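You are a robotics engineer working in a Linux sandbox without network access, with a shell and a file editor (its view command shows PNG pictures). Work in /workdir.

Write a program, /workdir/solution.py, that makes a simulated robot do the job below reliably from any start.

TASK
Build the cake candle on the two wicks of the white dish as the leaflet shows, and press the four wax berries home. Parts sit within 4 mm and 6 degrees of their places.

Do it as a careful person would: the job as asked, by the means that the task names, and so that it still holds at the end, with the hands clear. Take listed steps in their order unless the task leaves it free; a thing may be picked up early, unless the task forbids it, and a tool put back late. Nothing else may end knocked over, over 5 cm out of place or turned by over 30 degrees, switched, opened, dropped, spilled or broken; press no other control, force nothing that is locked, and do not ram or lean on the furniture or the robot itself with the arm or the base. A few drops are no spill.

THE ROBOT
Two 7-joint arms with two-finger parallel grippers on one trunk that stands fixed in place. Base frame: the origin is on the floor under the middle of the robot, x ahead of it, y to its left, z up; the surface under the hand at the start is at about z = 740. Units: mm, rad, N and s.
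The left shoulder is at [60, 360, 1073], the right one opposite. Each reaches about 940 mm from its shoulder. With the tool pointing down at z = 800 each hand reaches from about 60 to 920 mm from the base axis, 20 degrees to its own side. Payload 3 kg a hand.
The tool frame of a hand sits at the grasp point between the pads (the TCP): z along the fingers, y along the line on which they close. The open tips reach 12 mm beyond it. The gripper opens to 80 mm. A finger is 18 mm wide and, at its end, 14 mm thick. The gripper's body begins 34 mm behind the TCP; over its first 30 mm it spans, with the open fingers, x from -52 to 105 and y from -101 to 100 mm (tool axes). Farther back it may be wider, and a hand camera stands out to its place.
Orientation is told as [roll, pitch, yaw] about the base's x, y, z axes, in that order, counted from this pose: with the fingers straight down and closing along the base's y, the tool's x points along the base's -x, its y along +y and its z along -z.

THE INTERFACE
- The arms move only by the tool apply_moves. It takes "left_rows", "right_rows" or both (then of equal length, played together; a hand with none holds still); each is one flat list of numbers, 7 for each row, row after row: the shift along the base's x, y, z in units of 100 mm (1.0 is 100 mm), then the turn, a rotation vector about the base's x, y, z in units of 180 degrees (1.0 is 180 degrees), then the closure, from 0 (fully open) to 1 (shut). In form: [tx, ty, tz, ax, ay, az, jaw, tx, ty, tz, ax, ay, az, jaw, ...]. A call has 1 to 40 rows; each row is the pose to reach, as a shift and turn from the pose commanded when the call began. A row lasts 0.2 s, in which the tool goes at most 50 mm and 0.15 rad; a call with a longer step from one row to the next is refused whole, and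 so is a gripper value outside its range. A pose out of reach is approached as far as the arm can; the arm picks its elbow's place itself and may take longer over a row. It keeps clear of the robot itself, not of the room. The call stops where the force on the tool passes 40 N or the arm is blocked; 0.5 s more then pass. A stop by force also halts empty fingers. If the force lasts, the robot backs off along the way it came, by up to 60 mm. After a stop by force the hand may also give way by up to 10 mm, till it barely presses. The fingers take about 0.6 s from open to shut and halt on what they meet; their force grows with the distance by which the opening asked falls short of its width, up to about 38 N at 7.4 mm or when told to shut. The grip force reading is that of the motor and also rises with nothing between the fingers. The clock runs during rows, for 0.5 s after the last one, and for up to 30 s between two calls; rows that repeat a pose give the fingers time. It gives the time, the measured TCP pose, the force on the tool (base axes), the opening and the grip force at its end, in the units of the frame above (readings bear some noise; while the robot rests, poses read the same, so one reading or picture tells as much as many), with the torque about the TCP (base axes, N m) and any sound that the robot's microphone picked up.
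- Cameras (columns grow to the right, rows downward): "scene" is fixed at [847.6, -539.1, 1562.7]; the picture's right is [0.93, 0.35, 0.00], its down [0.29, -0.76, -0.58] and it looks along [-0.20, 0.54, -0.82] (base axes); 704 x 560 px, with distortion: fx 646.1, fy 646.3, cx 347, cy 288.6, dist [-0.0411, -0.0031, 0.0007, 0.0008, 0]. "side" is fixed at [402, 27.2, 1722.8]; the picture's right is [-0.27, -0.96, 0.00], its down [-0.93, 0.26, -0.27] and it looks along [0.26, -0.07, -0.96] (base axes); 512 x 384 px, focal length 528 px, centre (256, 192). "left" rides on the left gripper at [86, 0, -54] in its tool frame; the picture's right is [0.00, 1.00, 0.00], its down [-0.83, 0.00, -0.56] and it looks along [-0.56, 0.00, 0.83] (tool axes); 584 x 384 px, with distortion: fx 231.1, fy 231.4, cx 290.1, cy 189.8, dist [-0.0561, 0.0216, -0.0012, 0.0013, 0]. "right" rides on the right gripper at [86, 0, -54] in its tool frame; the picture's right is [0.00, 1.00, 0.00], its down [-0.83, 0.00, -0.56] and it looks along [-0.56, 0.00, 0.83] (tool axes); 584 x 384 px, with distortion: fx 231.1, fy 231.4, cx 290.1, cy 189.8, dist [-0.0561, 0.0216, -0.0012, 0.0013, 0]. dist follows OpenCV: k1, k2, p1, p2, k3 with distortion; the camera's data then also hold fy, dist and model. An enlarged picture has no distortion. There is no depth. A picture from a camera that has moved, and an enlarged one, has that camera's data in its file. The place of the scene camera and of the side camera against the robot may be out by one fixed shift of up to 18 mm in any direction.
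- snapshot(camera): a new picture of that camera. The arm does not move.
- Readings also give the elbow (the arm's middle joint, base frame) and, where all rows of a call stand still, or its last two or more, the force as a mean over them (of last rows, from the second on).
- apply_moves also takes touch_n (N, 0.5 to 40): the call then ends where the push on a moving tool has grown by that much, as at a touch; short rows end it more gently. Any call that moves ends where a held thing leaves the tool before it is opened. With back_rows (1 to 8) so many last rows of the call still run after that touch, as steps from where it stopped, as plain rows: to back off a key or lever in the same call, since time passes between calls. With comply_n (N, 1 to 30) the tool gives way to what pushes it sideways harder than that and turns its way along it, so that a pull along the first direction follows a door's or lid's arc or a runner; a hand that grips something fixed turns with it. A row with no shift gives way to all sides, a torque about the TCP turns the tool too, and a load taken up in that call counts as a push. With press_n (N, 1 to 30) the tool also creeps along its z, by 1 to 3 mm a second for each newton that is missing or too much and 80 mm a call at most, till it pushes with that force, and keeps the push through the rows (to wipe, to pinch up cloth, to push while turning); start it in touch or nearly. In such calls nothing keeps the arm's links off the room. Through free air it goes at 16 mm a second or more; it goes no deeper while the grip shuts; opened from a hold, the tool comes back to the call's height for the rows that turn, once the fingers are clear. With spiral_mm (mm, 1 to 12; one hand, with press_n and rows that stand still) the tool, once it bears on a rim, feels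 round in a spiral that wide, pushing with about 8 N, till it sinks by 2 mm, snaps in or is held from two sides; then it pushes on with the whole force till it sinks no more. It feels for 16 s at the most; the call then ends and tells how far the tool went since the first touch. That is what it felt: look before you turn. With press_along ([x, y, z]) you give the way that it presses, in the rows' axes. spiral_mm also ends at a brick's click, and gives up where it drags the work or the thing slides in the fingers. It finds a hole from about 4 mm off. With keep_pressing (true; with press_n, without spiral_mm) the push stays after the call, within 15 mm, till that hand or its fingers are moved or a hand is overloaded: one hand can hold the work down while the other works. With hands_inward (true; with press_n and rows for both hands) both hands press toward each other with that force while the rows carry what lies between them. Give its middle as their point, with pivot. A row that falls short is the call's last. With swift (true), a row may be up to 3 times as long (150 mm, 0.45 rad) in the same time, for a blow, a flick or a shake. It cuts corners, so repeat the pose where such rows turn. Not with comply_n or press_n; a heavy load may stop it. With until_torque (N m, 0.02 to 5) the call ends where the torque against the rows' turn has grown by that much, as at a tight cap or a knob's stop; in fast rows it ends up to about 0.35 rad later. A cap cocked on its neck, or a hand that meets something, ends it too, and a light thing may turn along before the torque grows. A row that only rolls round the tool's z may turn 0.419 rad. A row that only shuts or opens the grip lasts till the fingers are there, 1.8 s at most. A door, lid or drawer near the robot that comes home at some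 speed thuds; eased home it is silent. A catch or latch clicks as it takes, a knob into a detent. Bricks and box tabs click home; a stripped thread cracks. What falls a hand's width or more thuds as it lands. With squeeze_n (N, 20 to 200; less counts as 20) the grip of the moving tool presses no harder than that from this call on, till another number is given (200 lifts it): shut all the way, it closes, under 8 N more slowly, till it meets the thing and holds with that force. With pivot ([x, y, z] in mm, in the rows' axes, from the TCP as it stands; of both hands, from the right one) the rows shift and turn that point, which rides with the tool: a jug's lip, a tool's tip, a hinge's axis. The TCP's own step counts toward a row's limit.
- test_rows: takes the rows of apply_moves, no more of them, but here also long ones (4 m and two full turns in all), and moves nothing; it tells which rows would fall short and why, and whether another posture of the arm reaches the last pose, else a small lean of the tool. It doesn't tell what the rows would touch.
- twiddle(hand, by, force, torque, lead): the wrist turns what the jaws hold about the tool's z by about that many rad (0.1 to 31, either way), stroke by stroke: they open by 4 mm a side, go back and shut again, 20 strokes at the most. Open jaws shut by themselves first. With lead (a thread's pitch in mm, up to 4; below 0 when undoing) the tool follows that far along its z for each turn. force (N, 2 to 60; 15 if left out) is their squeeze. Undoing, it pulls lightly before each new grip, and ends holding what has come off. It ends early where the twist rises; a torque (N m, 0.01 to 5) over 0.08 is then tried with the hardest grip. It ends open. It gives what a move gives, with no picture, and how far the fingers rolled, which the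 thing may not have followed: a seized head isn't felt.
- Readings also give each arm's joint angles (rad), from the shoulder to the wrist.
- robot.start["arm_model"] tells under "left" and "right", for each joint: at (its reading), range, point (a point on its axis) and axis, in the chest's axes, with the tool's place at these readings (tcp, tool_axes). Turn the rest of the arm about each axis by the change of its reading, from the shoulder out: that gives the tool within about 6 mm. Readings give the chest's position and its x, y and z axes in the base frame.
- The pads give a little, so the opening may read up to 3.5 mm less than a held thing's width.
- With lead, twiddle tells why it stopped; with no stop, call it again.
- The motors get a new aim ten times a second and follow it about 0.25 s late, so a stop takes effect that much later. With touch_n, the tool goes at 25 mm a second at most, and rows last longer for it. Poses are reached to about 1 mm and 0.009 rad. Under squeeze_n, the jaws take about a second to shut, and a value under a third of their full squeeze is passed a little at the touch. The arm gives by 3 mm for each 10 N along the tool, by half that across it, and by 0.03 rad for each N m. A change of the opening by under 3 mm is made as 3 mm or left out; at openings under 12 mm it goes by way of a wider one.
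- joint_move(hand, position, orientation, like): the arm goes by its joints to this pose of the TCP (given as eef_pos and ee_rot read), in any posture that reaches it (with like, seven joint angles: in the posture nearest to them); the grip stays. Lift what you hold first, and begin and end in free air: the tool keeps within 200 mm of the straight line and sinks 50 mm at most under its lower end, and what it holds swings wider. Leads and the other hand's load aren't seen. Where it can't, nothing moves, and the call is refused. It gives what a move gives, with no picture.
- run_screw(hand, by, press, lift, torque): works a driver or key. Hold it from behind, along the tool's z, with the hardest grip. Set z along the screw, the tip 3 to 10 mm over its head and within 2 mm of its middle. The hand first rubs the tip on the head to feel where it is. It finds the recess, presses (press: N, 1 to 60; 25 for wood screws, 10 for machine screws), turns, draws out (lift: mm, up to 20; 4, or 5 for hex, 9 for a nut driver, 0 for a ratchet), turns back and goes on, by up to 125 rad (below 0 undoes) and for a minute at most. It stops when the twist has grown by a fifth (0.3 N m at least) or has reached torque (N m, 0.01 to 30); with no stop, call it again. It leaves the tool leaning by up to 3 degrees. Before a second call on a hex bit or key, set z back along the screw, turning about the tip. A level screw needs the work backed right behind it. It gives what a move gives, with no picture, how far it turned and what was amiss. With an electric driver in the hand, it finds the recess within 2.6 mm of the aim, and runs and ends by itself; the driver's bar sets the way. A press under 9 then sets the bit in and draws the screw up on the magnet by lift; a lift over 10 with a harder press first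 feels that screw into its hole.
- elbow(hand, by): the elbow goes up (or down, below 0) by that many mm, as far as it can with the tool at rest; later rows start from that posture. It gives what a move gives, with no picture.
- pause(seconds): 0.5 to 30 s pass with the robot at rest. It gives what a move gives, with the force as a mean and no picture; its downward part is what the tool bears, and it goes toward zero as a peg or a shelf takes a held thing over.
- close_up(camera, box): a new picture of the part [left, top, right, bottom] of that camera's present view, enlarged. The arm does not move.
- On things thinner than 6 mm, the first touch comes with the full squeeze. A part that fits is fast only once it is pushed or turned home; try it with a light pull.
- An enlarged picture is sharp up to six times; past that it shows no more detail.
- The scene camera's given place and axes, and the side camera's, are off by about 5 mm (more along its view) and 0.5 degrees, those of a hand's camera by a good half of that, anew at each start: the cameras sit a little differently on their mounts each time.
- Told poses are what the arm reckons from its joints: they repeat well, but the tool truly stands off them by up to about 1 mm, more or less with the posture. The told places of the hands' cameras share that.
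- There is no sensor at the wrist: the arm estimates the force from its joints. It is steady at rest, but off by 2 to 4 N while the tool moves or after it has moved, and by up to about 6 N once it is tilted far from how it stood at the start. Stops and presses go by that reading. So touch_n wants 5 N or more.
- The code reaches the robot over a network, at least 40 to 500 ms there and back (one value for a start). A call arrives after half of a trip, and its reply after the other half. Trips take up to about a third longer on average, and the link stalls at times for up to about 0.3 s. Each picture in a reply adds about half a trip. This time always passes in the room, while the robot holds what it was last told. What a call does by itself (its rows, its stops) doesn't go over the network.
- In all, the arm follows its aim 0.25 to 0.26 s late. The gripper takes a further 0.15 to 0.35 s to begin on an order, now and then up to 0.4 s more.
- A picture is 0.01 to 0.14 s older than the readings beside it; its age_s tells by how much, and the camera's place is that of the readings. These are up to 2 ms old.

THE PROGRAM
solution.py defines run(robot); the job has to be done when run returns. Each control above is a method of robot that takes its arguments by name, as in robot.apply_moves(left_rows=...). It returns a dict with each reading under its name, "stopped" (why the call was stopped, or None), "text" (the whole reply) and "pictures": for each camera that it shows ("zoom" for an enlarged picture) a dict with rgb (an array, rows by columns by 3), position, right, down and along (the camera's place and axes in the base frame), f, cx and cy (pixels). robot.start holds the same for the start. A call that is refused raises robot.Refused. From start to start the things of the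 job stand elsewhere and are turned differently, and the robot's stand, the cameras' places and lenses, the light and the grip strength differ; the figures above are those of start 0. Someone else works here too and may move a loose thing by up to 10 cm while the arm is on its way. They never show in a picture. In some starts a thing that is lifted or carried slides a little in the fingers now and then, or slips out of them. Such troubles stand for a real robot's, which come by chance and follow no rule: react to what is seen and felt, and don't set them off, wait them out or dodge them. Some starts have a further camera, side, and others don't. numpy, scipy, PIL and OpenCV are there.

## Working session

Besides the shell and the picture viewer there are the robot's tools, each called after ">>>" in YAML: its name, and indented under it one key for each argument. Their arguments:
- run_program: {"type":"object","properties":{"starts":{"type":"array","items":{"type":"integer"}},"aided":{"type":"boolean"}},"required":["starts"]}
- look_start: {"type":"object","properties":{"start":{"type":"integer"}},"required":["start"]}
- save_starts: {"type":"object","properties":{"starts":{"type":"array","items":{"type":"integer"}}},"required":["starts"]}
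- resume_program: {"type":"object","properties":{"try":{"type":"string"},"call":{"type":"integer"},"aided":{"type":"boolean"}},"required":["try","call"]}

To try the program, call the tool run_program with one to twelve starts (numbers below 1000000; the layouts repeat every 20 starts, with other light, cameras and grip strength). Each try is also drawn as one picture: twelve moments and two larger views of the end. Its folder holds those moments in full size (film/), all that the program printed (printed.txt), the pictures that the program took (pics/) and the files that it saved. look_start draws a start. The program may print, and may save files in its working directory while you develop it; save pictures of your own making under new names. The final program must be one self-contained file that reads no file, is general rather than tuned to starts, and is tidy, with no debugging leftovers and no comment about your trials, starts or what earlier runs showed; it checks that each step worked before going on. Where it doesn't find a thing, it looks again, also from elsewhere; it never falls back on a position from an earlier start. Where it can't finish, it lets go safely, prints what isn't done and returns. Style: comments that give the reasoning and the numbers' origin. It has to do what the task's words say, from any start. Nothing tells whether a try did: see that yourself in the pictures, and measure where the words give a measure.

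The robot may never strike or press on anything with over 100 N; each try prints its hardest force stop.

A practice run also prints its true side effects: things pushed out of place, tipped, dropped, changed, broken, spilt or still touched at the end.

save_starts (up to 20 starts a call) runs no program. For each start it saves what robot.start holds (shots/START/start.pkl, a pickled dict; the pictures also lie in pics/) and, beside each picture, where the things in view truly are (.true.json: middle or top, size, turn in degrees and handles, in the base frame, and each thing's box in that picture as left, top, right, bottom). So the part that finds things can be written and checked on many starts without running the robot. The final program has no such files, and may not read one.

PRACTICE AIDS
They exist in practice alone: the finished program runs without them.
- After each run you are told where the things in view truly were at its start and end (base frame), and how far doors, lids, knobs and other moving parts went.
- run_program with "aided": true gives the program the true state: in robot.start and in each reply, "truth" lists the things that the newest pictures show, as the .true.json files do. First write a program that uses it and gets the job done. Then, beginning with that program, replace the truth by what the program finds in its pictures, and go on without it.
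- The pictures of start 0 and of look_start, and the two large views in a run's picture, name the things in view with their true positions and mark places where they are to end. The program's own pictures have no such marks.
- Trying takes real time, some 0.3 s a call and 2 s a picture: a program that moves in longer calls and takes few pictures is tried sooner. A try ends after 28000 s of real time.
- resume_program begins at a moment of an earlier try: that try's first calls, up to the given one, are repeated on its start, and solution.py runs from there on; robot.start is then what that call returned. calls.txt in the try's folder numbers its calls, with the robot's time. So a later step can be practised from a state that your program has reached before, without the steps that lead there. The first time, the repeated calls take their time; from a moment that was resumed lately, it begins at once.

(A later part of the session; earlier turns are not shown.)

>>> run_program:
  starts: [0,5,16,18]
  aided: true

```text
start 0: the program ran to its end; ended at 94 s after 58 calls; force stops 0; side effects: none; picture: runs/011_start0/film.png
truly, at the start (base frame, mm): wicked cake dish middle [635.0, -15.0, 787.0], turned -90.0 degrees; brown wax sponge middle [675.0, 143.0, 747.0], turned -164.0 degrees; wax cream layer middle [677.0, -152.0, 745.0], turned -174.0 degrees; pink wax sponge middle [466.0, -216.0, 747.0], turned -151.0 degrees; wax cream layer middle [454.0, -44.0, 745.0], turned -114.0 degrees; yellow wax sponge middle [528.0, 162.0, 747.0], turned 119.0 degrees; green wax icing middle [681.0, -266.0, 746.0], turned 72.0 degrees; wax strawberry middle [831.0, 9.0, 750.0], turned 8.0 degrees; wax blackberry middle [775.0, 60.0, 749.0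], turned -116.0 degrees; wax blackberry middle [770.0, -212.0, 749.0], turned 177.0 degrees; wax strawberry middle [838.0, -196.0, 750.0], turned -179.0 degrees; red tape gun middle [604.0, 325.0, 769.0], turned 0.0 degrees; berry block middle [740.0, -15.0, 748.0], turned -90.0 degrees; unwicked tin middle [620.0, -408.0, 753.0], turned -90.0 degrees; unwicked tin middle [712.0, -408.0, 753.0], turned -90.0 degrees; unwicked tin middle [620.0, -500.0, 753.0], turned -90.0 degrees
truly, at the end (base frame, mm): wicked cake dish middle [635.0, -15.0, 787.0], turned -90.0 degrees; brown wax sponge middle [675.0, 143.0, 747.0], turned -164.0 degrees; wax cream layer middle [677.0, -152.0, 745.0], turned -174.0 degrees; pink wax sponge middle [466.0, -216.0, 747.0], turned -151.0 degrees; wax cream layer middle [454.0, -44.0, 745.0], turned -114.0 degrees; yellow wax sponge middle [528.0, 162.0, 747.0], turned 119.0 degrees; green wax icing middle [681.0, -266.0, 746.0], turned 72.0 degrees; wax strawberry middle [831.0, 9.0, 750.0], turned 8.0 degrees; wax blackberry middle [775.0, 60.0, 749.0], turned -116.0 degrees; wax blackberry middle [770.0, -212.0, 749.0], turned 177.0 degrees; wax strawberry middle [838.0, -196.0, 750.0], turned -179.0 degrees; brown carton right bottom flap middle [490.0, 505.0, 744.0], turned to -0.0 degrees (shut 90.0, open 0.0); brown carton back bottom flap middle [486.0, 535.0, 750.0], turned to 0.0 degrees (shut 90.0, open 0.0); brown carton right wall middle [570.0, 505.0, 744.0], turned to 2.0 degrees (shut 90.0, open 0.0); red tape gun middle [604.0, 325.0, 769.0], turned 0.0 degrees; unwicked tin middle [620.0, -408.0, 753.0], turned -90.0 degrees
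truly, parts that move: brown carton right bottom flap turns from 90 (shut) to 0 (open) degrees: -0 at the start, -0 to -0 on the way, -0 at the end; brown carton back bottom flap turns from 90 (shut) to 0 (open) degrees: 0 at the start, 0 to 0 on the way, 0 at the end; brown carton right wall turns from 90 (shut) to 0 (open) degrees: 2 at the start, 2 to 2 on the way, 2 at the end; brown carton back wall turns from 90 (shut) to 0 (open) degrees: 178 at the start, 178 to 178 on the way, 178 at the end; brown carton right top flap turns from 90 (shut) to 0 (open) degrees: -0 at the start, -0 to -0 on the way, -0 at the end
left [171.87   1.2    0.29] True [1.196 0.286]
left [114.15   1.05   1.1 ] True [1.052 1.103]
left [58.79  1.51 -0.69] True [ 1.532 -0.635]
left [ 3.261e+02  2.700e-01 -1.800e+00] True [ 0.271 -1.808]
left [282.48   0.87  -1.07] True [ 0.869 -1.072]
right [171.87   1.2    0.29] True [1.203 0.314]
right [114.15   1.05   1.1 ] True [1.052 1.138]
right [58.79  1.51 -0.69] True [ 1.545 -0.621]
right [ 3.261e+02  2.700e-01 -1.800e+00] True [ 0.269 -1.796]
right [282.48   0.87  -1.07] True [ 0.871 -1.072]

start 5: the program ran to its end; ended at 96 s after 58 calls; force stops 0; side effects: none; picture: runs/011_start5/film.png
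truly, at the start (base frame, mm): wicked cake dish middle [638.0, -58.0, 787.0], turned -94.0 degrees; brown wax sponge middle [661.0, 209.0, 747.0], turned 2.0 degrees; wax cream layer middle [510.0, -139.0, 745.0], turned 0.0 degrees; pink wax sponge middle [527.0, -216.0, 747.0], turned -5.0 degrees; wax cream layer middle [506.0, 184.0, 745.0], turned -162.0 degrees; yellow wax sponge middle [468.0, -39.0, 747.0], turned 142.0 degrees; green wax icing middle [782.0, -181.0, 746.0], turned 147.0 degrees; wax strawberry middle [444.0, 82.0, 750.0], turned -33.0 degrees; wax blackberry middle [821.0, 61.0, 749.0], turned 45.0 degrees; wax blackberry middle [711.0, 131.0, 749.0], turned 136.0 degrees; wax strawberry middle [621.0, 130.0, 750.0], turned 0.0 degrees; red tape gun middle [603.0, 326.0, 769.0], turned 0.0 degrees; unwicked tin middle [620.0, -408.0, 753.0], turned -90.0 degrees; berry block middle [740.0, -15.0, 748.0], turned -90.0 degrees; unwicked tin middle [712.0, -408.0, 753.0], turned -90.0 degrees; brown carton right bottom flap middle [490.0, 505.0, 744.0], turned to -0.0 degrees (shut 90.0, open 0.0)
truly, at the end (base frame, mm): wicked cake dish middle [638.0, -58.0, 787.0], turned -94.0 degrees; brown wax sponge middle [661.0, 209.0, 747.0], turned 2.0 degrees; wax cream layer middle [510.0, -139.0, 745.0], turned 0.0 degrees; pink wax sponge middle [527.0, -216.0, 747.0], turned -5.0 degrees; wax cream layer middle [506.0, 184.0, 745.0], turned -162.0 degrees; yellow wax sponge middle [468.0, -39.0, 747.0], turned 142.0 degrees; green wax icing middle [782.0, -181.0, 746.0], turned 147.0 degrees; wax strawberry middle [444.0, 82.0, 750.0], turned -33.0 degrees; wax blackberry middle [821.0, 61.0, 749.0], turned 45.0 degrees; wax blackberry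 middle [711.0, 131.0, 749.0], turned 136.0 degrees; wax strawberry middle [621.0, 130.0, 750.0], turned 0.0 degrees; brown carton right bottom flap middle [490.0, 505.0, 744.0], turned to -0.0 degrees (shut 90.0, open 0.0); brown carton back bottom flap middle [486.0, 535.0, 750.0], turned to 0.0 degrees (shut 90.0, open 0.0); brown carton right wall middle [570.0, 505.0, 744.0], turned to 2.0 degrees (shut 90.0, open 0.0); red tape gun middle [603.0, 326.0, 769.0], turned 0.0 degrees; unwicked tin middle [620.0, -408.0, 753.0], turned -90.0 degrees
truly, parts that move: brown carton right bottom flap turns from 90 (shut) to 0 (open) degrees: -0 at the start, -0 to -0 on the way, -0 at the end; brown carton back bottom flap turns from 90 (shut) to 0 (open) degrees: 0 at the start, 0 to 0 on the way, 0 at the end; brown carton right wall turns from 90 (shut) to 0 (open) degrees: 2 at the start, 2 to 2 on the way, 2 at the end; brown carton back wall turns from 90 (shut) to 0 (open) degrees: 178 at the start, 178 to 178 on the way, 178 at the end; brown carton right top flap turns from 90 (shut) to 0 (open) degrees: -0 at the start, -0 to -0 on the way, -0 at the end
left [171.87   1.2    0.29] True [1.192 0.311]
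left [114.15   1.05   1.1 ] True [1.059 1.124]
left [58.79  1.51 -0.69] True [ 1.546 -0.614]
left [ 3.261e+02  2.700e-01 -1.800e+00] True [ 0.267 -1.799]
left [282.48   0.87  -1.07] True [ 0.866 -1.073]
right [171.87   1.2    0.29] True [1.201 0.293]
right [114.15   1.05   1.1 ] True [1.059 1.122]
right [58.79  1.51 -0.69] True [ 1.552 -0.628]
right [ 3.261e+02  2.700e-01 -1.800e+00] True [ 0.271 -1.819]
right [282.48   0.87  -1.07] True [ 0.864 -1.065]

start 16: the program ran to its end; ended at 91 s after 58 calls; force stops 0; side effects: none; picture: runs/011_start16/film.png
truly, at the start (base frame, mm): wicked cake dish middle [459.0, 60.0, 787.0], turned 175.0 degrees; brown wax sponge middle [611.0, 215.0, 747.0], turned -168.0 degrees; wax cream layer middle [501.0, -65.0, 745.0], turned -16.0 degrees; pink wax sponge middle [434.0, -171.0, 747.0], turned 177.0 degrees; wax cream layer middle [431.0, 157.0, 745.0], turned -4.0 degrees; yellow wax sponge middle [440.0, 261.0, 747.0], turned 4.0 degrees; green wax icing middle [638.0, -155.0, 746.0], turned 172.0 degrees; wax strawberry middle [584.0, 91.0, 750.0], turned 47.0 degrees; wax blackberry middle [766.0, -39.0, 749.0], turned -86.0 degrees; wax blackberry middle [534.0, -99.0, 759.0], turned 102.0 degrees; wax strawberry middle [627.0, -72.0, 750.0], turned 84.0 degrees; red tape gun middle [554.0, 375.0, 769.0], turned 0.0 degrees; unwicked tin middle [570.0, -358.0, 753.0], turned -90.0 degrees; unwicked tin middle [662.0, -358.0, 753.0], turned -90.0 degrees; brown carton right top flap middle [600.0, 555.0, 744.0], turned to -0.0 degrees (shut 90.0, open 0.0); brown carton right wall middle [520.0, 555.0, 744.0], turned to 2.0 degrees (shut 90.0, open 0.0)
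truly, at the end (base frame, mm): wicked cake dish middle [459.0, 60.0, 787.0], turned 175.0 degrees; brown wax sponge middle [611.0, 215.0, 747.0], turned -168.0 degrees; wax cream layer middle [501.0, -65.0, 745.0], turned -16.0 degrees; pink wax sponge middle [434.0, -171.0, 747.0], turned 177.0 degrees; wax cream layer middle [431.0, 157.0, 745.0], turned -4.0 degrees; yellow wax sponge middle [440.0, 261.0, 747.0], turned 4.0 degrees; green wax icing middle [638.0, -155.0, 746.0], turned 172.0 degrees; wax strawberry middle [584.0, 91.0, 750.0], turned 47.0 degrees; wax blackberry middle [766.0, -39.0, 749.0], turned -86.0 degrees; wax blackberry middle [534.0, -99.0, 759.0], turned 102.0 degrees; wax strawberry middle [627.0, -72.0, 750.0], turned 84.0 degrees; red tape gun middle [554.0, 375.0, 769.0], turned 0.0 degrees; unwicked tin middle [570.0, -450.0, 753.0], turned -90.0 degrees; unwicked tin middle [570.0, -358.0, 753.0], turned -90.0 degrees; brown carton right wall middle [520.0, 555.0, 744.0], turned to 2.0 degrees (shut 90.0, open 0.0); brown carton right bottom flap middle [440.0, 555.0, 744.0], turned to -0.0 degrees (shut 90.0, open 0.0)
truly, parts that move: brown carton right top flap turns from 90 (shut) to 0 (open) degrees: -0 at the start, -0 to -0 on the way, -0 at the end; brown carton right wall turns from 90 (shut) to 0 (open) degrees: 2 at the start, 2 to 2 on the way, 2 at the end; brown carton right bottom flap turns from 90 (shut) to 0 (open) degrees: -0 at the start, -0 to -0 on the way, -0 at the end; brown carton back wall turns from 90 (shut) to 0 (open) degrees: 178 at the start, 178 to 178 on the way, 178 at the end; brown carton back bottom flap turns from 90 (shut) to 0 (open) degrees: 0 at the start, 0 to 0 on the way, 0 at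 the end
left [171.87   1.2    0.29] True [1.201 0.314]
left [114.15   1.05   1.1 ] True [1.047 1.129]
left [58.79  1.51 -0.69] True [ 1.545 -0.621]
left [ 3.261e+02  2.700e-01 -1.800e+00] True [ 0.262 -1.799]
left [282.48   0.87  -1.07] True [ 0.871 -1.073]
right [171.87   1.2    0.29] True [1.196 0.298]
right [114.15   1.05   1.1 ] True [1.049 1.11 ]
right [58.79  1.51 -0.69] True [ 1.539 -0.632]
right [ 3.261e+02  2.700e-01 -1.800e+00] True [ 0.271 -1.796]
right [282.48   0.87  -1.07] True [ 0.859 -1.073]

start 18: the program ran to its end; ended at 89 s after 58 calls; force stops 0; side effects: none; picture: runs/011_start18/film.png
truly, at the start (base frame, mm): wicked cake dish middle [589.0, 57.0, 787.0], turned -92.0 degrees; brown wax sponge middle [693.0, 204.0, 747.0], turned 80.0 degrees; wax cream layer middle [466.0, -96.0, 745.0], turned -7.0 degrees; pink wax sponge middle [461.0, -207.0, 747.0], turned -104.0 degrees; wax cream layer middle [498.0, 203.0, 745.0], turned -5.0 degrees; yellow wax sponge middle [423.0, 82.0, 747.0], turned 106.0 degrees; green wax icing middle [694.0, -161.0, 746.0], turned -57.0 degrees; wax strawberry middle [394.0, -80.0, 750.0], turned -176.0 degrees; wax blackberry middle [583.0, -78.0, 749.0], turned 159.0 degrees; wax blackberry middle [492.0, 115.0, 749.0], turned 106.0 degrees; wax strawberry middle [768.0, -22.0, 750.0], turned 20.0 degrees; unwicked tin middle [570.0, -358.0, 753.0], turned -90.0 degrees; red tape gun middle [554.0, 375.0, 769.0], turned 0.0 degrees; unwicked tin middle [570.0, -450.0, 753.0], turned -90.0 degrees; unwicked tin middle [662.0, -358.0, 753.0], turned -90.0 degrees; berry block middle [690.0, 35.0, 748.0], turned -90.0 degrees
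truly, at the end (base frame, mm): wicked cake dish middle [589.0, 57.0, 787.0], turned -92.0 degrees; brown wax sponge middle [693.0, 204.0, 747.0], turned 80.0 degrees; wax cream layer middle [466.0, -96.0, 745.0], turned -7.0 degrees; pink wax sponge middle [461.0, -207.0, 747.0], turned -104.0 degrees; wax cream layer middle [498.0, 203.0, 745.0], turned -5.0 degrees; yellow wax sponge middle [423.0, 82.0, 747.0], turned 106.0 degrees; green wax icing middle [694.0, -161.0, 746.0], turned -57.0 degrees; wax strawberry middle [394.0, -80.0, 750.0], turned -176.0 degrees; wax blackberry middle [583.0, -78.0, 749.0], turned 159.0 degrees; wax blackberry middle [492.0, 115.0, 749.0], turned 106.0 degrees; wax strawberry middle [768.0, -22.0, 750.0], turned 20.0 degrees; red tape gun middle [554.0, 375.0, 769.0], turned 0.0 degrees; unwicked tin middle [570.0, -450.0, 753.0], turned -90.0 degrees; unwicked tin middle [570.0, -358.0, 753.0], turned -90.0 degrees; brown carton right wall middle [520.0, 555.0, 744.0], turned to 2.0 degrees (shut 90.0, open 0.0); brown carton back wall middle [520.0, 585.0, 750.0], turned to 178.0 degrees (shut 90.0, open 0.0)
truly, parts that move: brown carton right bottom flap turns from 90 (shut) to 0 (open) degrees: -0 at the start, -0 to -0 on the way, -0 at the end; brown carton right wall turns from 90 (shut) to 0 (open) degrees: 2 at the start, 2 to 2 on the way, 2 at the end; brown carton back wall turns from 90 (shut) to 0 (open) degrees: 178 at the start, 178 to 178 on the way, 178 at the end; brown carton back bottom flap turns from 90 (shut) to 0 (open) degrees: 0 at the start, 0 to 0 on the way, 0 at the end; brown carton right top flap turns from 90 (shut) to 0 (open) degrees: -0 at the start, -0 to -0 on the way, -0 at the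 end
left [171.87   1.2    0.29] True [1.201 0.325]
left [114.15   1.05   1.1 ] True [1.042 1.126]
left [58.79  1.51 -0.69] True [ 1.545 -0.613]
left [ 3.261e+02  2.700e-01 -1.800e+00] True [ 0.269 -1.798]
left [282.48   0.87  -1.07] True [ 0.871 -1.066]
right [171.87   1.2    0.29] True [1.199 0.314]
right [114.15   1.05   1.1 ] True [1.059 1.122]
right [58.79  1.51 -0.69] True [ 1.536 -0.607]
right [ 3.261e+02  2.700e-01 -1.800e+00] True [ 0.262 -1.798]
right [282.48   0.87  -1.07] True [ 0.873 -1.068]
```

```bash
cd /workdir; ls; ls src tmp runs; cat build.sh; cat src/a_base.py
```

```text
__pycache__
build.sh
dbg.py
geo.py
lib.py
pics
plib.py
runs
shots
solution.py
src
start0
tmp
runs:
002_start1
003_start0
004_start0
005_start0
006_start0
008_start0
009_start0
010_start0
011_start0
011_start16
011_start18
011_start5

src:
a_base.py
b_view.py
c_hand.py

tmp:
a.png
b.png
cal6.npy
col.py
g1.py
g2.py
g3.py
g4.py
m1.py
s.png
sc0.png
sc1.png
sc2.png
sc3.png
sc4.png
sheet.py
tr.py
#!/bin/bash
cd /workdir; cat src/[a-z]_*.py > lib.py
"""Builds the cake candle: six wax layers on the dish's two wicks, then four berries.

Plan
  1. Both hand cameras survey the table; the same pictures calibrate their mounts.
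  2. Each layer is taken across its width, measured in the hand and lowered over the wicks.
  3. The berries lie on their sides. One hand takes a berry by its peg and offers it to the
     other, which takes the body from the tip, sets the peg in its socket and presses it home.
Every step is checked by sight or feel and is tried again when it did not work.

Units are mm, N and rad (degrees where a name or comment says so). A pose is a 4 x 4 matrix.
"""
from dataclasses import dataclass
from itertools import combinations, product

import cv2
import numpy as np
from scipy import ndimage
from scipy.optimize import least_squares
from scipy.spatial.transform import Rotation

# ---------------------------------------------------------------------------------------------
# The parts. Sizes were measured in enlarged pictures from several sides.
# ---------------------------------------------------------------------------------------------
TABLE = 740.0
ORDER = ("brown", "cream", "pink", "cream", "yellow", "green")    # the leaflet's steps 2 to 7
THICKNESS = {"brown": 14.0, "cream": 10.0, "pink": 14.0, "yellow": 14.0, "green": 11.0}
LAYER = (120.0, 50.0)
DISH = (162.0, 88.0)
DISH_TOP = 8.0
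GOLD_LINE = (150.5, 76.3, 8.8)         # length, width and height of the line round the dish
WICKS = (-30.0, 30.0)                  # along the dish; the layers' holes lie alike
WICK_TOP = 95.0
BLOCK = (172.0, 34.0, 16.0)            # the wooden berry block, only ever an obstacle here
BLOCK_PITCH = 42.0                     # from one of its four holes to the next
# The leaflet's step 8, with each socket's place along the icing.
SOCKETS = ((-13.0, "blackberry"), (13.0, "blackberry"), (-48.0, "strawberry"), (48.0, "strawberry"))
# A berry's radius along its axis, which runs from the peg through the flat base (0) to the tip.
PEG_LENGTH = 8.8
PEG = [(-PEG_LENGTH, 0), (-PEG_LENGTH, 1.8), (-7.8, 2.7), (0, 2.7)]
PROFILE = {
    "blackberry": PEG + [(0, 7.2), (2.5, 8.6), (7.3, 9.2), (12, 8.6), (16.5, 6.4), (19.6, 2.2), (19.8, 0)],
    "strawberry": PEG + [(0, 7.3), (3.3, 10.1), (7, 10.25), (11, 9.8), (15, 7.7), (20.5, 4.9), (22.3, 3.2), (23, 0)],
}
BERRY_MIDDLE = 8.0                     # from the base to the middle of the thick part

# Colours as (log R/G, log B/G, log G), less those of the table's wood in the same picture:
# that takes out the colour cast and the exposure. Each is a middle and a half range.
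COLOUR = {
    "brown": ((0.20, 0.22, -0.85), (0.11, 0.16, 0.55)),
    "pink": ((0.27, 0.60, -0.15), (0.14, 0.16, 0.60)),
    "yellow": ((-0.02, -0.36, 0.10), (0.12, 0.21, 0.55)),
    "green": ((-0.43, 0.20, 0.15), (0.12, 0.11, 0.60)),
    "white": ((-0.18, 0.45, 0.35), (0.10, 0.15, 0.50)),
    "wood": ((0.01, 0.05, -0.20), (0.10, 0.24, 0.75)),
    "mat": ((-0.35, 0.38, -0.15), (0.09, 0.11, 0.50)),     # the green table next to the wooden one
}
WOOD_HUE = np.array([0.17, -0.51])     # the wood's own log R/G and log B/G in white light

HANDS = ("left", "right")
UP = np.array([0.0, 0.0, 1.0])
inv = np.linalg.inv
norm = np.linalg.norm


class Trouble(Exception):
    """A step did not work out; it may be tried again."""


# ---------------------------------------------------------------------------------------------
# Geometry
# ---------------------------------------------------------------------------------------------
def unit(v):
    v = np.asarray(v, float)
    return v / np.maximum(norm(v, axis=-1, keepdims=True), 1e-9)


def across(v, axis):
    """The direction of v's part at right angles to the unit vector axis."""
    return unit(v - axis * np.dot(v, axis))


def wrap(angle, period=2 * np.pi):
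    return (angle + period / 2) % period - period / 2


def frame(position=(0, 0, 0), turn=(0, 0, 0)):
    pose = np.eye(4)
    pose[:3, :3] = cv2.Rodrigues(np.array(turn, float))[0]
    pose[:3, 3] = position
    return pose


def flat(x, y, z, yaw):
    return frame((x, y, z), (0, 0, yaw))


def axes(position, x, z):
    """The pose with this z axis whose x axis comes closest to x."""
    z = unit(z)
    x = across(np.asarray(x, float), z)
    pose = frame(position)
    pose[:3, :3] = np.c_[x, np.cross(z, x), z]
    return pose


def put(pose, points):
    return np.asarray(points, float) @ pose[:3, :3].T + pose[:3, 3]


def raised(pose, by):
    return frame((0, 0, by)) @ pose


def yaw_of(pose):
    return np.arctan2(pose[1, 0], pose[0, 0])


def turn_of(pose):
    return Rotation.from_matrix(pose[:3, :3]).as_rotvec()


def gap(a, b):
    """Distance and angle between two poses."""
    return norm(a[:3, 3] - b[:3, 3]), norm(turn_of(inv(a) @ b))


DOWN = np.diag([-1.0, 1.0, -1.0, 1.0])


def aim(position, yaw=0.0, pitch=0.0, roll=0.0):
    """A tool pose, in degrees from straight down. A positive pitch raises the camera's side."""
    yaw, pitch, roll = np.radians([yaw, pitch, roll])
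    return flat(*position, yaw) @ frame(turn=(0, pitch, 0)) @ frame(turn=(roll, 0, 0)) @ DOWN


def swing_and_twist(pose):
    """Splits a tool's orientation into a lean from straight down and a yaw before it."""
    axis = np.cross(-UP, pose[:3, 2])
    swing = unit(axis) * np.arctan2(norm(axis), -pose[2, 2])
    return swing, yaw_of(frame(turn=-swing) @ pose @ DOWN)
```

```bash
cd /workdir; cat src/b_view.py; cat src/c_hand.py
```

```text
# ---------------------------------------------------------------------------------------------
# Pictures
# ---------------------------------------------------------------------------------------------
def camera_pose(picture):
    return axes(picture["position"], picture["right"], picture["along"])


class View:
    """One picture of a hand's camera, with the pose and the opening that the hand had."""

    def __init__(self, hand, picture):
        self.hand = hand
        self.opening = hand.opening
        self.tool = camera_pose(picture) @ inv(hand.told_mount)
        self.focal = np.array([picture["f"], picture.get("fy", picture["f"])])
        self.centre = np.array([picture["cx"], picture["cy"]])
        self.dist = np.array(picture.get("dist", np.zeros(5)), float)
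        self.rgb = picture["rgb"]
        self.image = cv2.GaussianBlur(self.rgb.astype(np.float32), (0, 0), 0.8)
        self.size = np.array(self.rgb.shape[1::-1])

    @property
    def pose(self):
        return self.tool @ self.hand.mount

    @property
    def eye(self):
        return self.pose[:3, 3]

    def pixels(self, points, pose=None):
        """Where points of the base frame show; those behind the camera land far outside."""
        local = put(inv(self.pose if pose is None else pose), points)
        xy = np.clip(local[..., :2] / np.maximum(local[..., 2:], 1e-3), -3, 3)
        if self.dist.any():
            k1, k2, p1, p2, _ = self.dist
            x, y = xy[..., 0], xy[..., 1]
            r2 = np.minimum(x * x + y * y, 3.0)      # the polynomial only holds within the picture
            gain = 1 + k1 * r2 + k2 * r2 * r2
            xy = np.stack([x * gain + 2 * p1 * x * y + p2 * (r2 + 2 * x * x),
                           y * gain + p1 * (r2 + 2 * y * y) + 2 * p2 * x * y], -1)
        return xy * self.focal + self.centre

    def rays(self, pixels):
        xy = (np.asarray(pixels, float).reshape(-1, 1, 2) - self.centre) / self.focal
        xy = cv2.undistortPoints(xy, np.eye(3), self.dist)[:, 0]
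        return unit(np.c_[xy, np.ones(len(xy))]) @ self.pose[:3, :3].T

    def on_plane(self, pixels, z):
        rays = self.rays(pixels)
        return self.eye + rays * (z - self.eye[2]) / np.minimum(rays[:, 2:], -1e-3)

    def scale(self, points):
        """Pixels per mm at these points."""
        return self.focal[0] / np.maximum(put(inv(self.pose), points)[..., 2], 1.0)

    def sample(self, pixels, image=None):
        image = self.image if image is None else image
        grid = np.asarray(pixels, np.float32).reshape(len(pixels), -1, 2)
        values = cv2.remap(image, grid, None, cv2.INTER_LINEAR)
        return values.reshape(np.shape(pixels)[:-1] + image.shape[2:])

    def covered(self, solids):
        """The mask of the picture that these convex solids (each a set of points) hide."""
        mask = np.zeros(self.size[::-1], np.uint8)
        for points in solids:
            hull = cv2.convexHull(np.round(self.pixels(points)).astype(np.int32))
            cv2.fillConvexPoly(mask, hull, 1)
        return mask

    def clear(self, solids=(), margin=2.0):
        """The mask of what is hidden neither by the hand itself nor by these solids."""
        own = [put(self.tool, part) for part in hand_solids(self.opening, margin)[:SEEN_SOLIDS]]
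        mask = 1 - self.covered(own + list(solids))
        mask[[0, 1, -2, -1]] = mask[:, [0, 1, -2, -1]] = 0
        return mask

    def logs(self):
        """Log R/G, log B/G and log G of each pixel. The 3 calms the grain in the dark."""
        red, green, blue = np.moveaxis(np.log(self.image + 3), 2, 0)
        return np.dstack([red - green, blue - green, green])

    def wood(self):
        """The wood's colour: the median of the yellow-brown pixels, far the most of the table."""
        logs = self.logs()[::3, ::3].reshape(-1, 3)
        hue = WOOD_HUE if self.hand.wood is None else self.hand.wood[:2]
        woody = np.all(np.abs(logs[:, :2] - hue) < (0.12, 0.22), 1)
        if woody.mean() < 0.05 and self.hand.wood is not None:
            return self.hand.wood
        return np.median(logs[woody] if woody.any() else logs, 0)

    def colours(self):
        """Each pixel's colour in the terms of COLOUR."""
        return self.logs() - np.r_[self.hand.wood[:2], self.wood()[2]].astype(np.float32)


def coloured(colours, name):
    middle, spread = COLOUR[name]
    return np.all(np.abs(colours - middle) < spread, -1)


def berry_coloured(colours, kind):
    """Berries are dark in green and lean to magenta, which nothing else near them does."""
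    red, blue = colours[..., 0] + WOOD_HUE[0], colours[..., 1] + WOOD_HUE[1]
    if kind == "strawberry":
        return (red > 0.65) & (blue > -0.35)
    return (red + blue > 0.33) & (blue > 0.08) & (red < 0.65) & (blue > red - 0.25)


# ---------------------------------------------------------------------------------------------
# The hands
# ---------------------------------------------------------------------------------------------
FINGER_TIP = 12.0                      # beyond the TCP
FINGER_HALF = 9.0                      # half a finger's width
SEEN_SOLIDS = 5                        # the first of hand_solids, which its own camera sees


def box(x, y, z, margin=0.0):
    return np.array(list(product(*[(min(r) - margin, max(r) + margin) for r in (x, y, z)])))


def hand_solids(opening, margin=0.0):
    """The hand as convex solids in the tool frame, as the other hand's camera measured it."""
    solids = []
    for side in (1, -1):
        inner = opening / 2
        solids.append(box((-9, 9), (side * inner, side * (inner + 14.5)), (-6, FINGER_TIP), margin))
        solids.append(np.r_[box((-9, 9), (side * (inner + 7), side * (inner + 15)), (-6, -6), margin),
                            box((-11, 11), (side * (inner + 10), side * (inner + 26)), (-25, -34), margin)])
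    solids.append(box((-18, 18), (-101, 101), (-34, -100), margin))                   # palm
    solids.append(box((-52, -29), (-17, 17), (-44, -81), margin))                     # box behind it
    camera = [(90, -47), (105, -67), (87, -81), (72, -61), (25, -86), (25, -100)]     # with its stalk
    solids.append(np.vstack([box((x, x), (-14, 14), (z, z), margin) for x, z in camera]))
    solids.append(np.r_[box((-45, 45), (-45, 45), (-106, -240), margin),              # wrist and knob
                        box((-80, -40), (40, 80), (-106, -140), margin)])
    return solids


class Hand:
    """One arm with its gripper and camera."""

    SHOULDER = np.array([60.0, 360.0, 1073.0])
    WRIST_RANGE = (-3.648, 2.077)      # of the last joint

    def __init__(self, body, name):
        self.body, self.name = body, name
        self.side = 1 if name == "left" else -1
        self.shoulder = self.SHOULDER * (1, self.side, 1)
        self.closure = 0.0
        picture = body.robot.start["pictures"][name]
        self.told_mount = inv(self.pose) @ camera_pose(picture)
        self.mount = self.told_mount
        self.wood = None
        self.first_view = View(self, picture)

    def reading(self, key):
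        return np.array(self.body.state[f"{self.name}_{key}"], float)

    @property
    def pose(self):
        roll, pitch, yaw = np.degrees(self.reading("ee_rot"))
        return aim(self.reading("eef_pos"), yaw, pitch, roll)

    @property
    def opening(self):
        return float(self.reading("gripper_width"))

    def posture(self, pose):
        """Spare reach, wrist bend and last joint angle at a pose, with the elbow up.

        From the arm's model: the wrist lies 207 behind the TCP and 88 aside; shoulder to elbow
        is 327 and elbow to wrist 393, and the forearm's axis is 0.21 rad steeper than that line.
        """
        z = pose[:3, 2]
        behind = pose[:3, 3] - 207 * z
        aside = across((self.shoulder - behind) * (1, 1, 0), z)
        for _ in range(4):
            line = behind + 88 * aside - self.shoulder
            length = norm(line)
            slope = np.arccos(np.clip((393 ** 2 + length ** 2 - 327 ** 2) / (2 * 393 * length), -1, 1)) + 0.21
            forearm = unit(line) * np.cos(slope) - across(UP, unit(line)) * np.sin(slope)
            aside = unit(aside - 2 * across(forearm, z))
        middle = np.mean(self.WRIST_RANGE)
        last = self.side * np.arctan2(aside @ pose[:3, 1], aside @ pose[:3, 0])
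        return 719 - length, np.arccos(forearm @ z), middle + wrap(last - middle)

    def strain(self, pose):
        """0 for an easy pose, about 1 at the arm's limits, infinite beyond them."""
        spare, bend, last = self.posture(pose)
        room = min(last - self.WRIST_RANGE[0], self.WRIST_RANGE[1] - last)
        if spare < 4 or room < 0.06 or bend < 0.1:
            return np.inf
        return max(0, 1 - spare / 40) + max(0, 1 - room / 0.5) + max(0, 1 - bend / 0.45)

    def twist(self, pose, last):
        """The tool's yaw, counted on through full turns as the last joint's angle has it."""
        outward = pose[:2, 3] - self.shoulder[:2]
        expected = np.arctan2(outward[1], outward[0]) + self.side * last
        return expected + wrap(swing_and_twist(pose)[1] - expected)

    def path(self, targets, step=40.0, turn=0.13):
        """Poses along straight lines through the targets, turning the way the wrist can."""
        poses, start = [], self.pose
        twist = self.twist(start, self.reading("joint angles")[6])
        for end in targets:
            swings = swing_and_twist(start)[0], swing_and_twist(end)[0]
            if gap(start, end)[1] < 0.3:
                new_twist = twist + wrap(swing_and_twist(end)[1] - twist)
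            else:
                new_twist = self.twist(end, self.posture(end)[2])
            angle = abs(new_twist - twist) + norm(swings[1] - swings[0])
            count = int(max(gap(start, end)[0] / step, angle / turn)) + 1
            for part in np.arange(1, count + 1) / count:
                position = start[:3, 3] + part * (end[:3, 3] - start[:3, 3])
                swing = swings[0] + part * (swings[1] - swings[0])
                poses.append(frame(position, swing) @ flat(0, 0, 0, twist + part * (new_twist - twist)) @ DOWN)
            start, twist = end, new_twist
        return poses

    def rows(self, poses):
        here = self.pose
        rows = [[*(pose[:3, 3] - here[:3, 3]) / 100, *turn_of(pose @ inv(here)) / np.pi, self.closure] for pose in poses]
        return {f"{self.name}_rows": [float(value) for row in rows for value in row]}

    def play(self, poses, **options):
        """Runs through the poses, 40 to a call; returns why it stopped, or None."""
        for first in range(0, len(poses), 40):
            stopped = self.body.call("apply_moves", **self.rows(poses[first:first + 40]), **options)
            if stopped:
                return stopped
        return None

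    def can(self, *targets):
        """Whether the robot itself expects to get through these poses from where the hand is."""
        try:
            return "in reach" in self.body.robot.test_rows(**self.rows(self.path(targets, 150, 0.7)))["text"]
        except self.body.robot.Refused:
            return False

    def move(self, *targets, step=40.0, opening=None):
        """A move through free air, which has to arrive."""
        if opening is not None:
            self.closure = 1 - opening / 80
        stopped = self.play(self.path(targets, step))
        distance, angle = gap(self.pose, targets[-1])
        if stopped or distance > 4 or angle > 0.04:
            raise Trouble(f"the {self.name} hand fell short by {distance:.0f} mm and {angle:.2f} rad ({stopped})")

    def settle(self, target, within=0.5):
        """Takes out what the joints' friction leaves of a move, up to about 1 mm."""
        for _ in range(3):
            distance, angle = gap(self.pose, target)
            if distance < within and angle < 0.01:
                return
            self.move(target, step=15)

    def feel(self, target, force=7.0, step=5.0):
        """Goes toward the target until it touches something; returns how far it stayed short."""
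        direction = unit(target[:3, 3] - self.pose[:3, 3])
        self.play(self.path([target], step), touch_n=force)
        return float((target[:3, 3] - self.pose[:3, 3]) @ direction)

    def open(self, opening):
        self.closure = 1 - opening / 80
        self.play([self.pose])

    def shut(self, force):
        self.closure = 1.0
        self.play([self.pose], squeeze_n=force)
        return self.opening

    def snapshot(self):
        return View(self, self.body.robot.snapshot(camera=self.name)["pictures"][self.name])

    def close_up(self, points):
        """An enlarged picture of the part of the view that holds these points."""
        whole = self.first_view
        pixels = whole.pixels(points, self.pose @ self.mount)
        middle, half = (pixels.max(0) + pixels.min(0)) / 2, np.maximum(np.ptp(pixels, axis=0) / 2 + 4, 32)
        low, high = np.maximum(middle - half, 0), np.minimum(middle + half, whole.size)
        if np.any(high - low < 16):
            raise Trouble(f"the {self.name} camera does not face what it should look at")
        reply = self.body.robot.close_up(camera=self.name, box=[int(v) for v in (*low, *high)])
        return View(self, reply["pictures"]["zoom"])

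    def facing(self, point, distance, yaw, pitch):
        """The tool pose whose camera has the point in the middle of its picture."""
        pose = aim((0, 0, 0), yaw, pitch)
        return frame(point - put(pose @ self.mount, (0, 0, distance))) @ pose


class Body:
    """The robot with its latest readings."""

    def __init__(self, robot):
        self.robot, self.state = robot, robot.start
        self.hands = [Hand(self, name) for name in HANDS]

    def call(self, control, **arguments):
        try:
            self.state = getattr(self.robot, control)(**arguments)
        except self.robot.Refused as refusal:
            raise Trouble(f"{control} was refused: {refusal}") from refusal
        return self.state["stopped"]

    def other(self, hand):
        return self.hands[1 - self.hands.index(hand)]
```

```bash
cd /workdir; cat dbg.py; cat geo.py; cat tmp/sheet.py; cat tmp/tr.py; cat solution.py
```

```text
"development only: records every view and call"
import pickle, numpy as np, time
import lib
LOG=[]; CALLS=[]
def attach(robot):
    oi=lib.View.__init__
    def init(s,hand,picture):
        oi(s,hand,picture); s.n=len(LOG)
        st=hand.body.state
        LOG.append(dict(picture,tag=TAG[0],hand=hand.name,opening=s.opening,told=hand.told_mount,mount=hand.mount,wood=hand.wood,t=st['t'],state={k:v for k,v in st.items() if k.startswith(('left_','right_'))}))
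    lib.View.__init__=init
TAG=['']
def save(): pickle.dump(LOG,open('log.pkl','wb'))
class FH:
    def __init__(s,e): s.name=e['hand']; s.told_mount=e['told']; s.mount=e['mount']; s.wood=e['wood']; s.opening=e['opening']; s.side=1 if s.name=='left' else -1
def load(run,shared=False):
    L=pickle.load(open(f'/workdir/runs/{run}/log.pkl','rb')); H={}; V=[]
    for e in L:
        h=H.setdefault(e['hand'],FH(e)) if shared else FH(e)
        h.opening=e['opening']; v=lib.View(h,e); v.e=e; v.tag=e['tag']; V.append(v)
    return V
import numpy as np, cv2, pickle
from scipy.spatial.transform import Rotation as Rot
from scipy.optimize import least_squares
def unit(v): v=np.asarray(v,float); return v/np.linalg.norm(v,axis=-1,keepdims=True)
def frame(p=(0,0,0),rv=(0,0,0)):
    T=np.eye(4); T[:3,:3]=cv2.Rodrigues(np.array(rv,float))[0]; T[:3,3]=p; return T
def put(T,X): return np.asarray(X,float)@T[:3,:3].T+T[:3,3]
inv=np.linalg.inv
class View:
    def __init__(s,p):
        s.rgb=p['rgb']; s.told=np.eye(4); s.told[:3,:3]=Rot.from_matrix(np.c_[p['right'],p['down'],p['along']]).as_matrix(); s.told[:3,3]=p['position']; s.T=s.told
        s.f=p['f']; s.K=np.array([[p['f'],0,p['cx']],[0,p.get('fy',p['f']),p['cy']],[0,0,1.]]); s.dist=np.array(p.get('dist',np.zeros(5)),float)
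        s.img=cv2.GaussianBlur(s.rgb.astype(np.float32),(0,0),.8)
    def px(s,X,T=None):
        q=put(inv(s.T if T is None else T),X); xy=q[...,:2]/q[...,2:]
        if s.dist.any():
            k1,k2,p1,p2,_=s.dist; x,y=xy[...,0],xy[...,1]; r=x*x+y*y; g=1+k1*r+k2*r*r
            xy=np.stack([x*g+2*p1*x*y+p2*(r+2*x*x),y*g+p1*(r+2*y*y)+2*p2*x*y],-1)
        return xy*[s.K[0,0],s.K[1,1]]+s.K[:2,2]
    def rays(s,uv):
        xy=cv2.undistortPoints(np.asarray(uv,float).reshape(-1,1,2),s.K,s.dist)[:,0]
        return unit(np.c_[xy,np.ones(len(xy))])@s.T[:3,:3].T
    def at(s,uv):
        uv=np.asarray(uv,np.float32); sh=uv.shape[:-1]; m=uv.reshape(sh[0],-1,2)
        return cv2.remap(s.img,m[...,0],m[...,1],cv2.INTER_LINEAR,borderMode=cv2.BORDER_REPLICATE).reshape(*sh,3)
    def inside(s,uv,m=2): return (uv[...,0]>m)&(uv[...,1]>m)&(uv[...,0]<s.rgb.shape[1]-1-m)&(uv[...,1]<s.rgb.shape[0]-1-m)
    def plane(s,uv,z):
        d=s.rays(uv); return s.T[:3,3]+d*((z-s.T[2,3])/d[:,2:])
def rect(L,W,z,r=5,step=3):
    P=[];N=[]
    for s in(1,-1):
        for x in np.linspace(-L/2+r,L/2-r,int(L/step)): P.append([x,s*W/2,z]); N.append([0,s,0])
        for y in np.linspace(-W/2+r,W/2-r,int(W/step)): P.append([s*L/2,y,z]); N.append([s,0,0])
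    return np.array(P,float),np.array(N,float)
def edges(v,P,Tn,N,reach):
    "P world pts, Tn tangents, N outward"
    uv=v.px(P); t=unit(v.px(P+Tn*.1)-uv); n=np.c_[-t[:,1],t[:,0]]; n*=np.sign(np.sum(n*(v.px(P+N*.1)-uv),1))[:,None]
    sc=v.f/np.linalg.norm(P-v.T[:3,3],axis=1); R=max(3,int(reach*np.median(sc)))
    s=np.arange(-R-1,R+1.01,.5)
    prof=np.mean([v.at(uv[:,None]+s[None,:,None]*n[:,None]+k*t[:,None]) for k in(-2,-1,0,1,2)],0)
    g=np.linalg.norm(prof[:,2:]-prof[:,:-2],axis=2); s=s[1:-1]
    pk=(g[:,1:-1]>=g[:,:-2])&(g[:,1:-1]>g[:,2:])&(g[:,1:-1]>.45*g.max(1)[:,None])&(g[:,1:-1]>3)
    k=np.argmin(np.where(pk,np.abs(s[1:-1]),1e9),1)+1; i=np.arange(len(k))
    a,b,c=g[i,k-1],g[i,k],g[i,k+1]; d=s[k]+.5*.5*(a-c)/np.minimum(a-2*b+c,-1e-6)
    ok=pk.any(1)&v.inside(uv,R+2)
    return uv+d[:,None]*n,n,ok,sc
import pickle,sys,cv2,numpy as np,glob
def sheet(ims,out,cols=2,w=584,h=385,tags=None):
    P=[]
    for k,i in enumerate(ims):
        s=min(w/i.shape[1],h/i.shape[0]); i=cv2.resize(i,None,fx=s,fy=s,interpolation=cv2.INTER_AREA if s<1 else cv2.INTER_CUBIC)
        o=np.zeros((h,w,3),np.uint8); i=i[:h,:w]; o[:i.shape[0],:i.shape[1]]=i
        if tags: cv2.putText(o,tags[k],(3,14),0,.5,(255,255,0),1)
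        P.append(o)
    while len(P)%cols: P.append(P[0]*0)
    cv2.imwrite(out,np.vstack([np.hstack(P[k:k+cols]) for k in range(0,len(P),cols)])[:,:,::-1])
if __name__=='__main__':
    L=pickle.load(open(sys.argv[1]+'/log.pkl','rb')); cols=int(sys.argv[2]); w=int(sys.argv[3])
    idx=eval(sys.argv[4]) if len(sys.argv)>4 else range(len(L))
    sheet([L[i]['rgb'] for i in idx],'/workdir/tmp/s.png',cols,w,int(w*385/584),[f"{i} {L[i]['tag']}" for i in idx])
import json,glob
def things(i):
    out=[]
    for f in sorted(glob.glob(f'/workdir/shots/{i}/pics/*.true.json')):
        for t in json.load(open(f))['things']:
            if not any(o['name']==t['name'] and o['centre']==t['centre'] for o in out): out.append(t)
    return out
if __name__=='__main__':
  for i in range(20):
    T=things(i)
    print(i,' | '.join(f"{t['name'].replace('wax ','').replace(' sponge','').replace(' layer','').replace('wicked cake ','')} {[int(c) for c in t['centre']]} {int(t['yaw'])}"+(f" t{t['tilt']}" if t['tilt'] else '') for t in sorted(T,key=lambda t:t['name']) if any(k in t['name'] for k in ['wax','dish','block'])))
  import collections
  print(collections.Counter((t['name'],tuple(t['size'])) for i in range(20) for t in things(i)))
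import sys; sys.path.insert(0,'/workdir')
from lib import *
import dbg
def run(robot):
    dbg.attach(robot); b=Body(robot)
    try:
      for h in b.hands: h.move(aim((480,420*h.side,1050)))
      for h in b.hands:
        s=h.side
        for p,yaw,pitch in [((600,170,1000),0,12),((660,40,990),35,0),((660,60,980),-75,25),((590,250,990),-165,34),((560,330,980),-70,5)]:
            T=aim((p[0],p[1]*s,p[2]),yaw*s,pitch)
            print(h.name,np.round(h.posture(T),2),h.can(T),end=' ')
            h.move(T); print(h.reading('joint angles')[5:]); dbg.TAG[0]='survey'; h.snapshot()
            if yaw in(0,-75):
                dbg.TAG[0]='fingers'; h.close_up(put(h.pose,box((9,9),(-60,60),(-10,16))))
        D=[t for t in robot.start['truth'] if 'dish' in t['name']][0]['centre']; D=np.array([D[0],D[1],750.])
        for yaw,pitch in[(-20,0),(-80,15),(30,10),(-150,25),(-45,-15)]:
            T=h.facing(D,260,yaw*s,pitch)
            if h.strain(T)<1.5 and T[2,3]>880 and T[0,3]<720:
                h.move(T); dbg.TAG[0]='dish'; h.close_up(D+box((-90,90),(-90,90),(0,0)))
        h.move(aim((480,420*s,1050)))
    finally: dbg.save()
```

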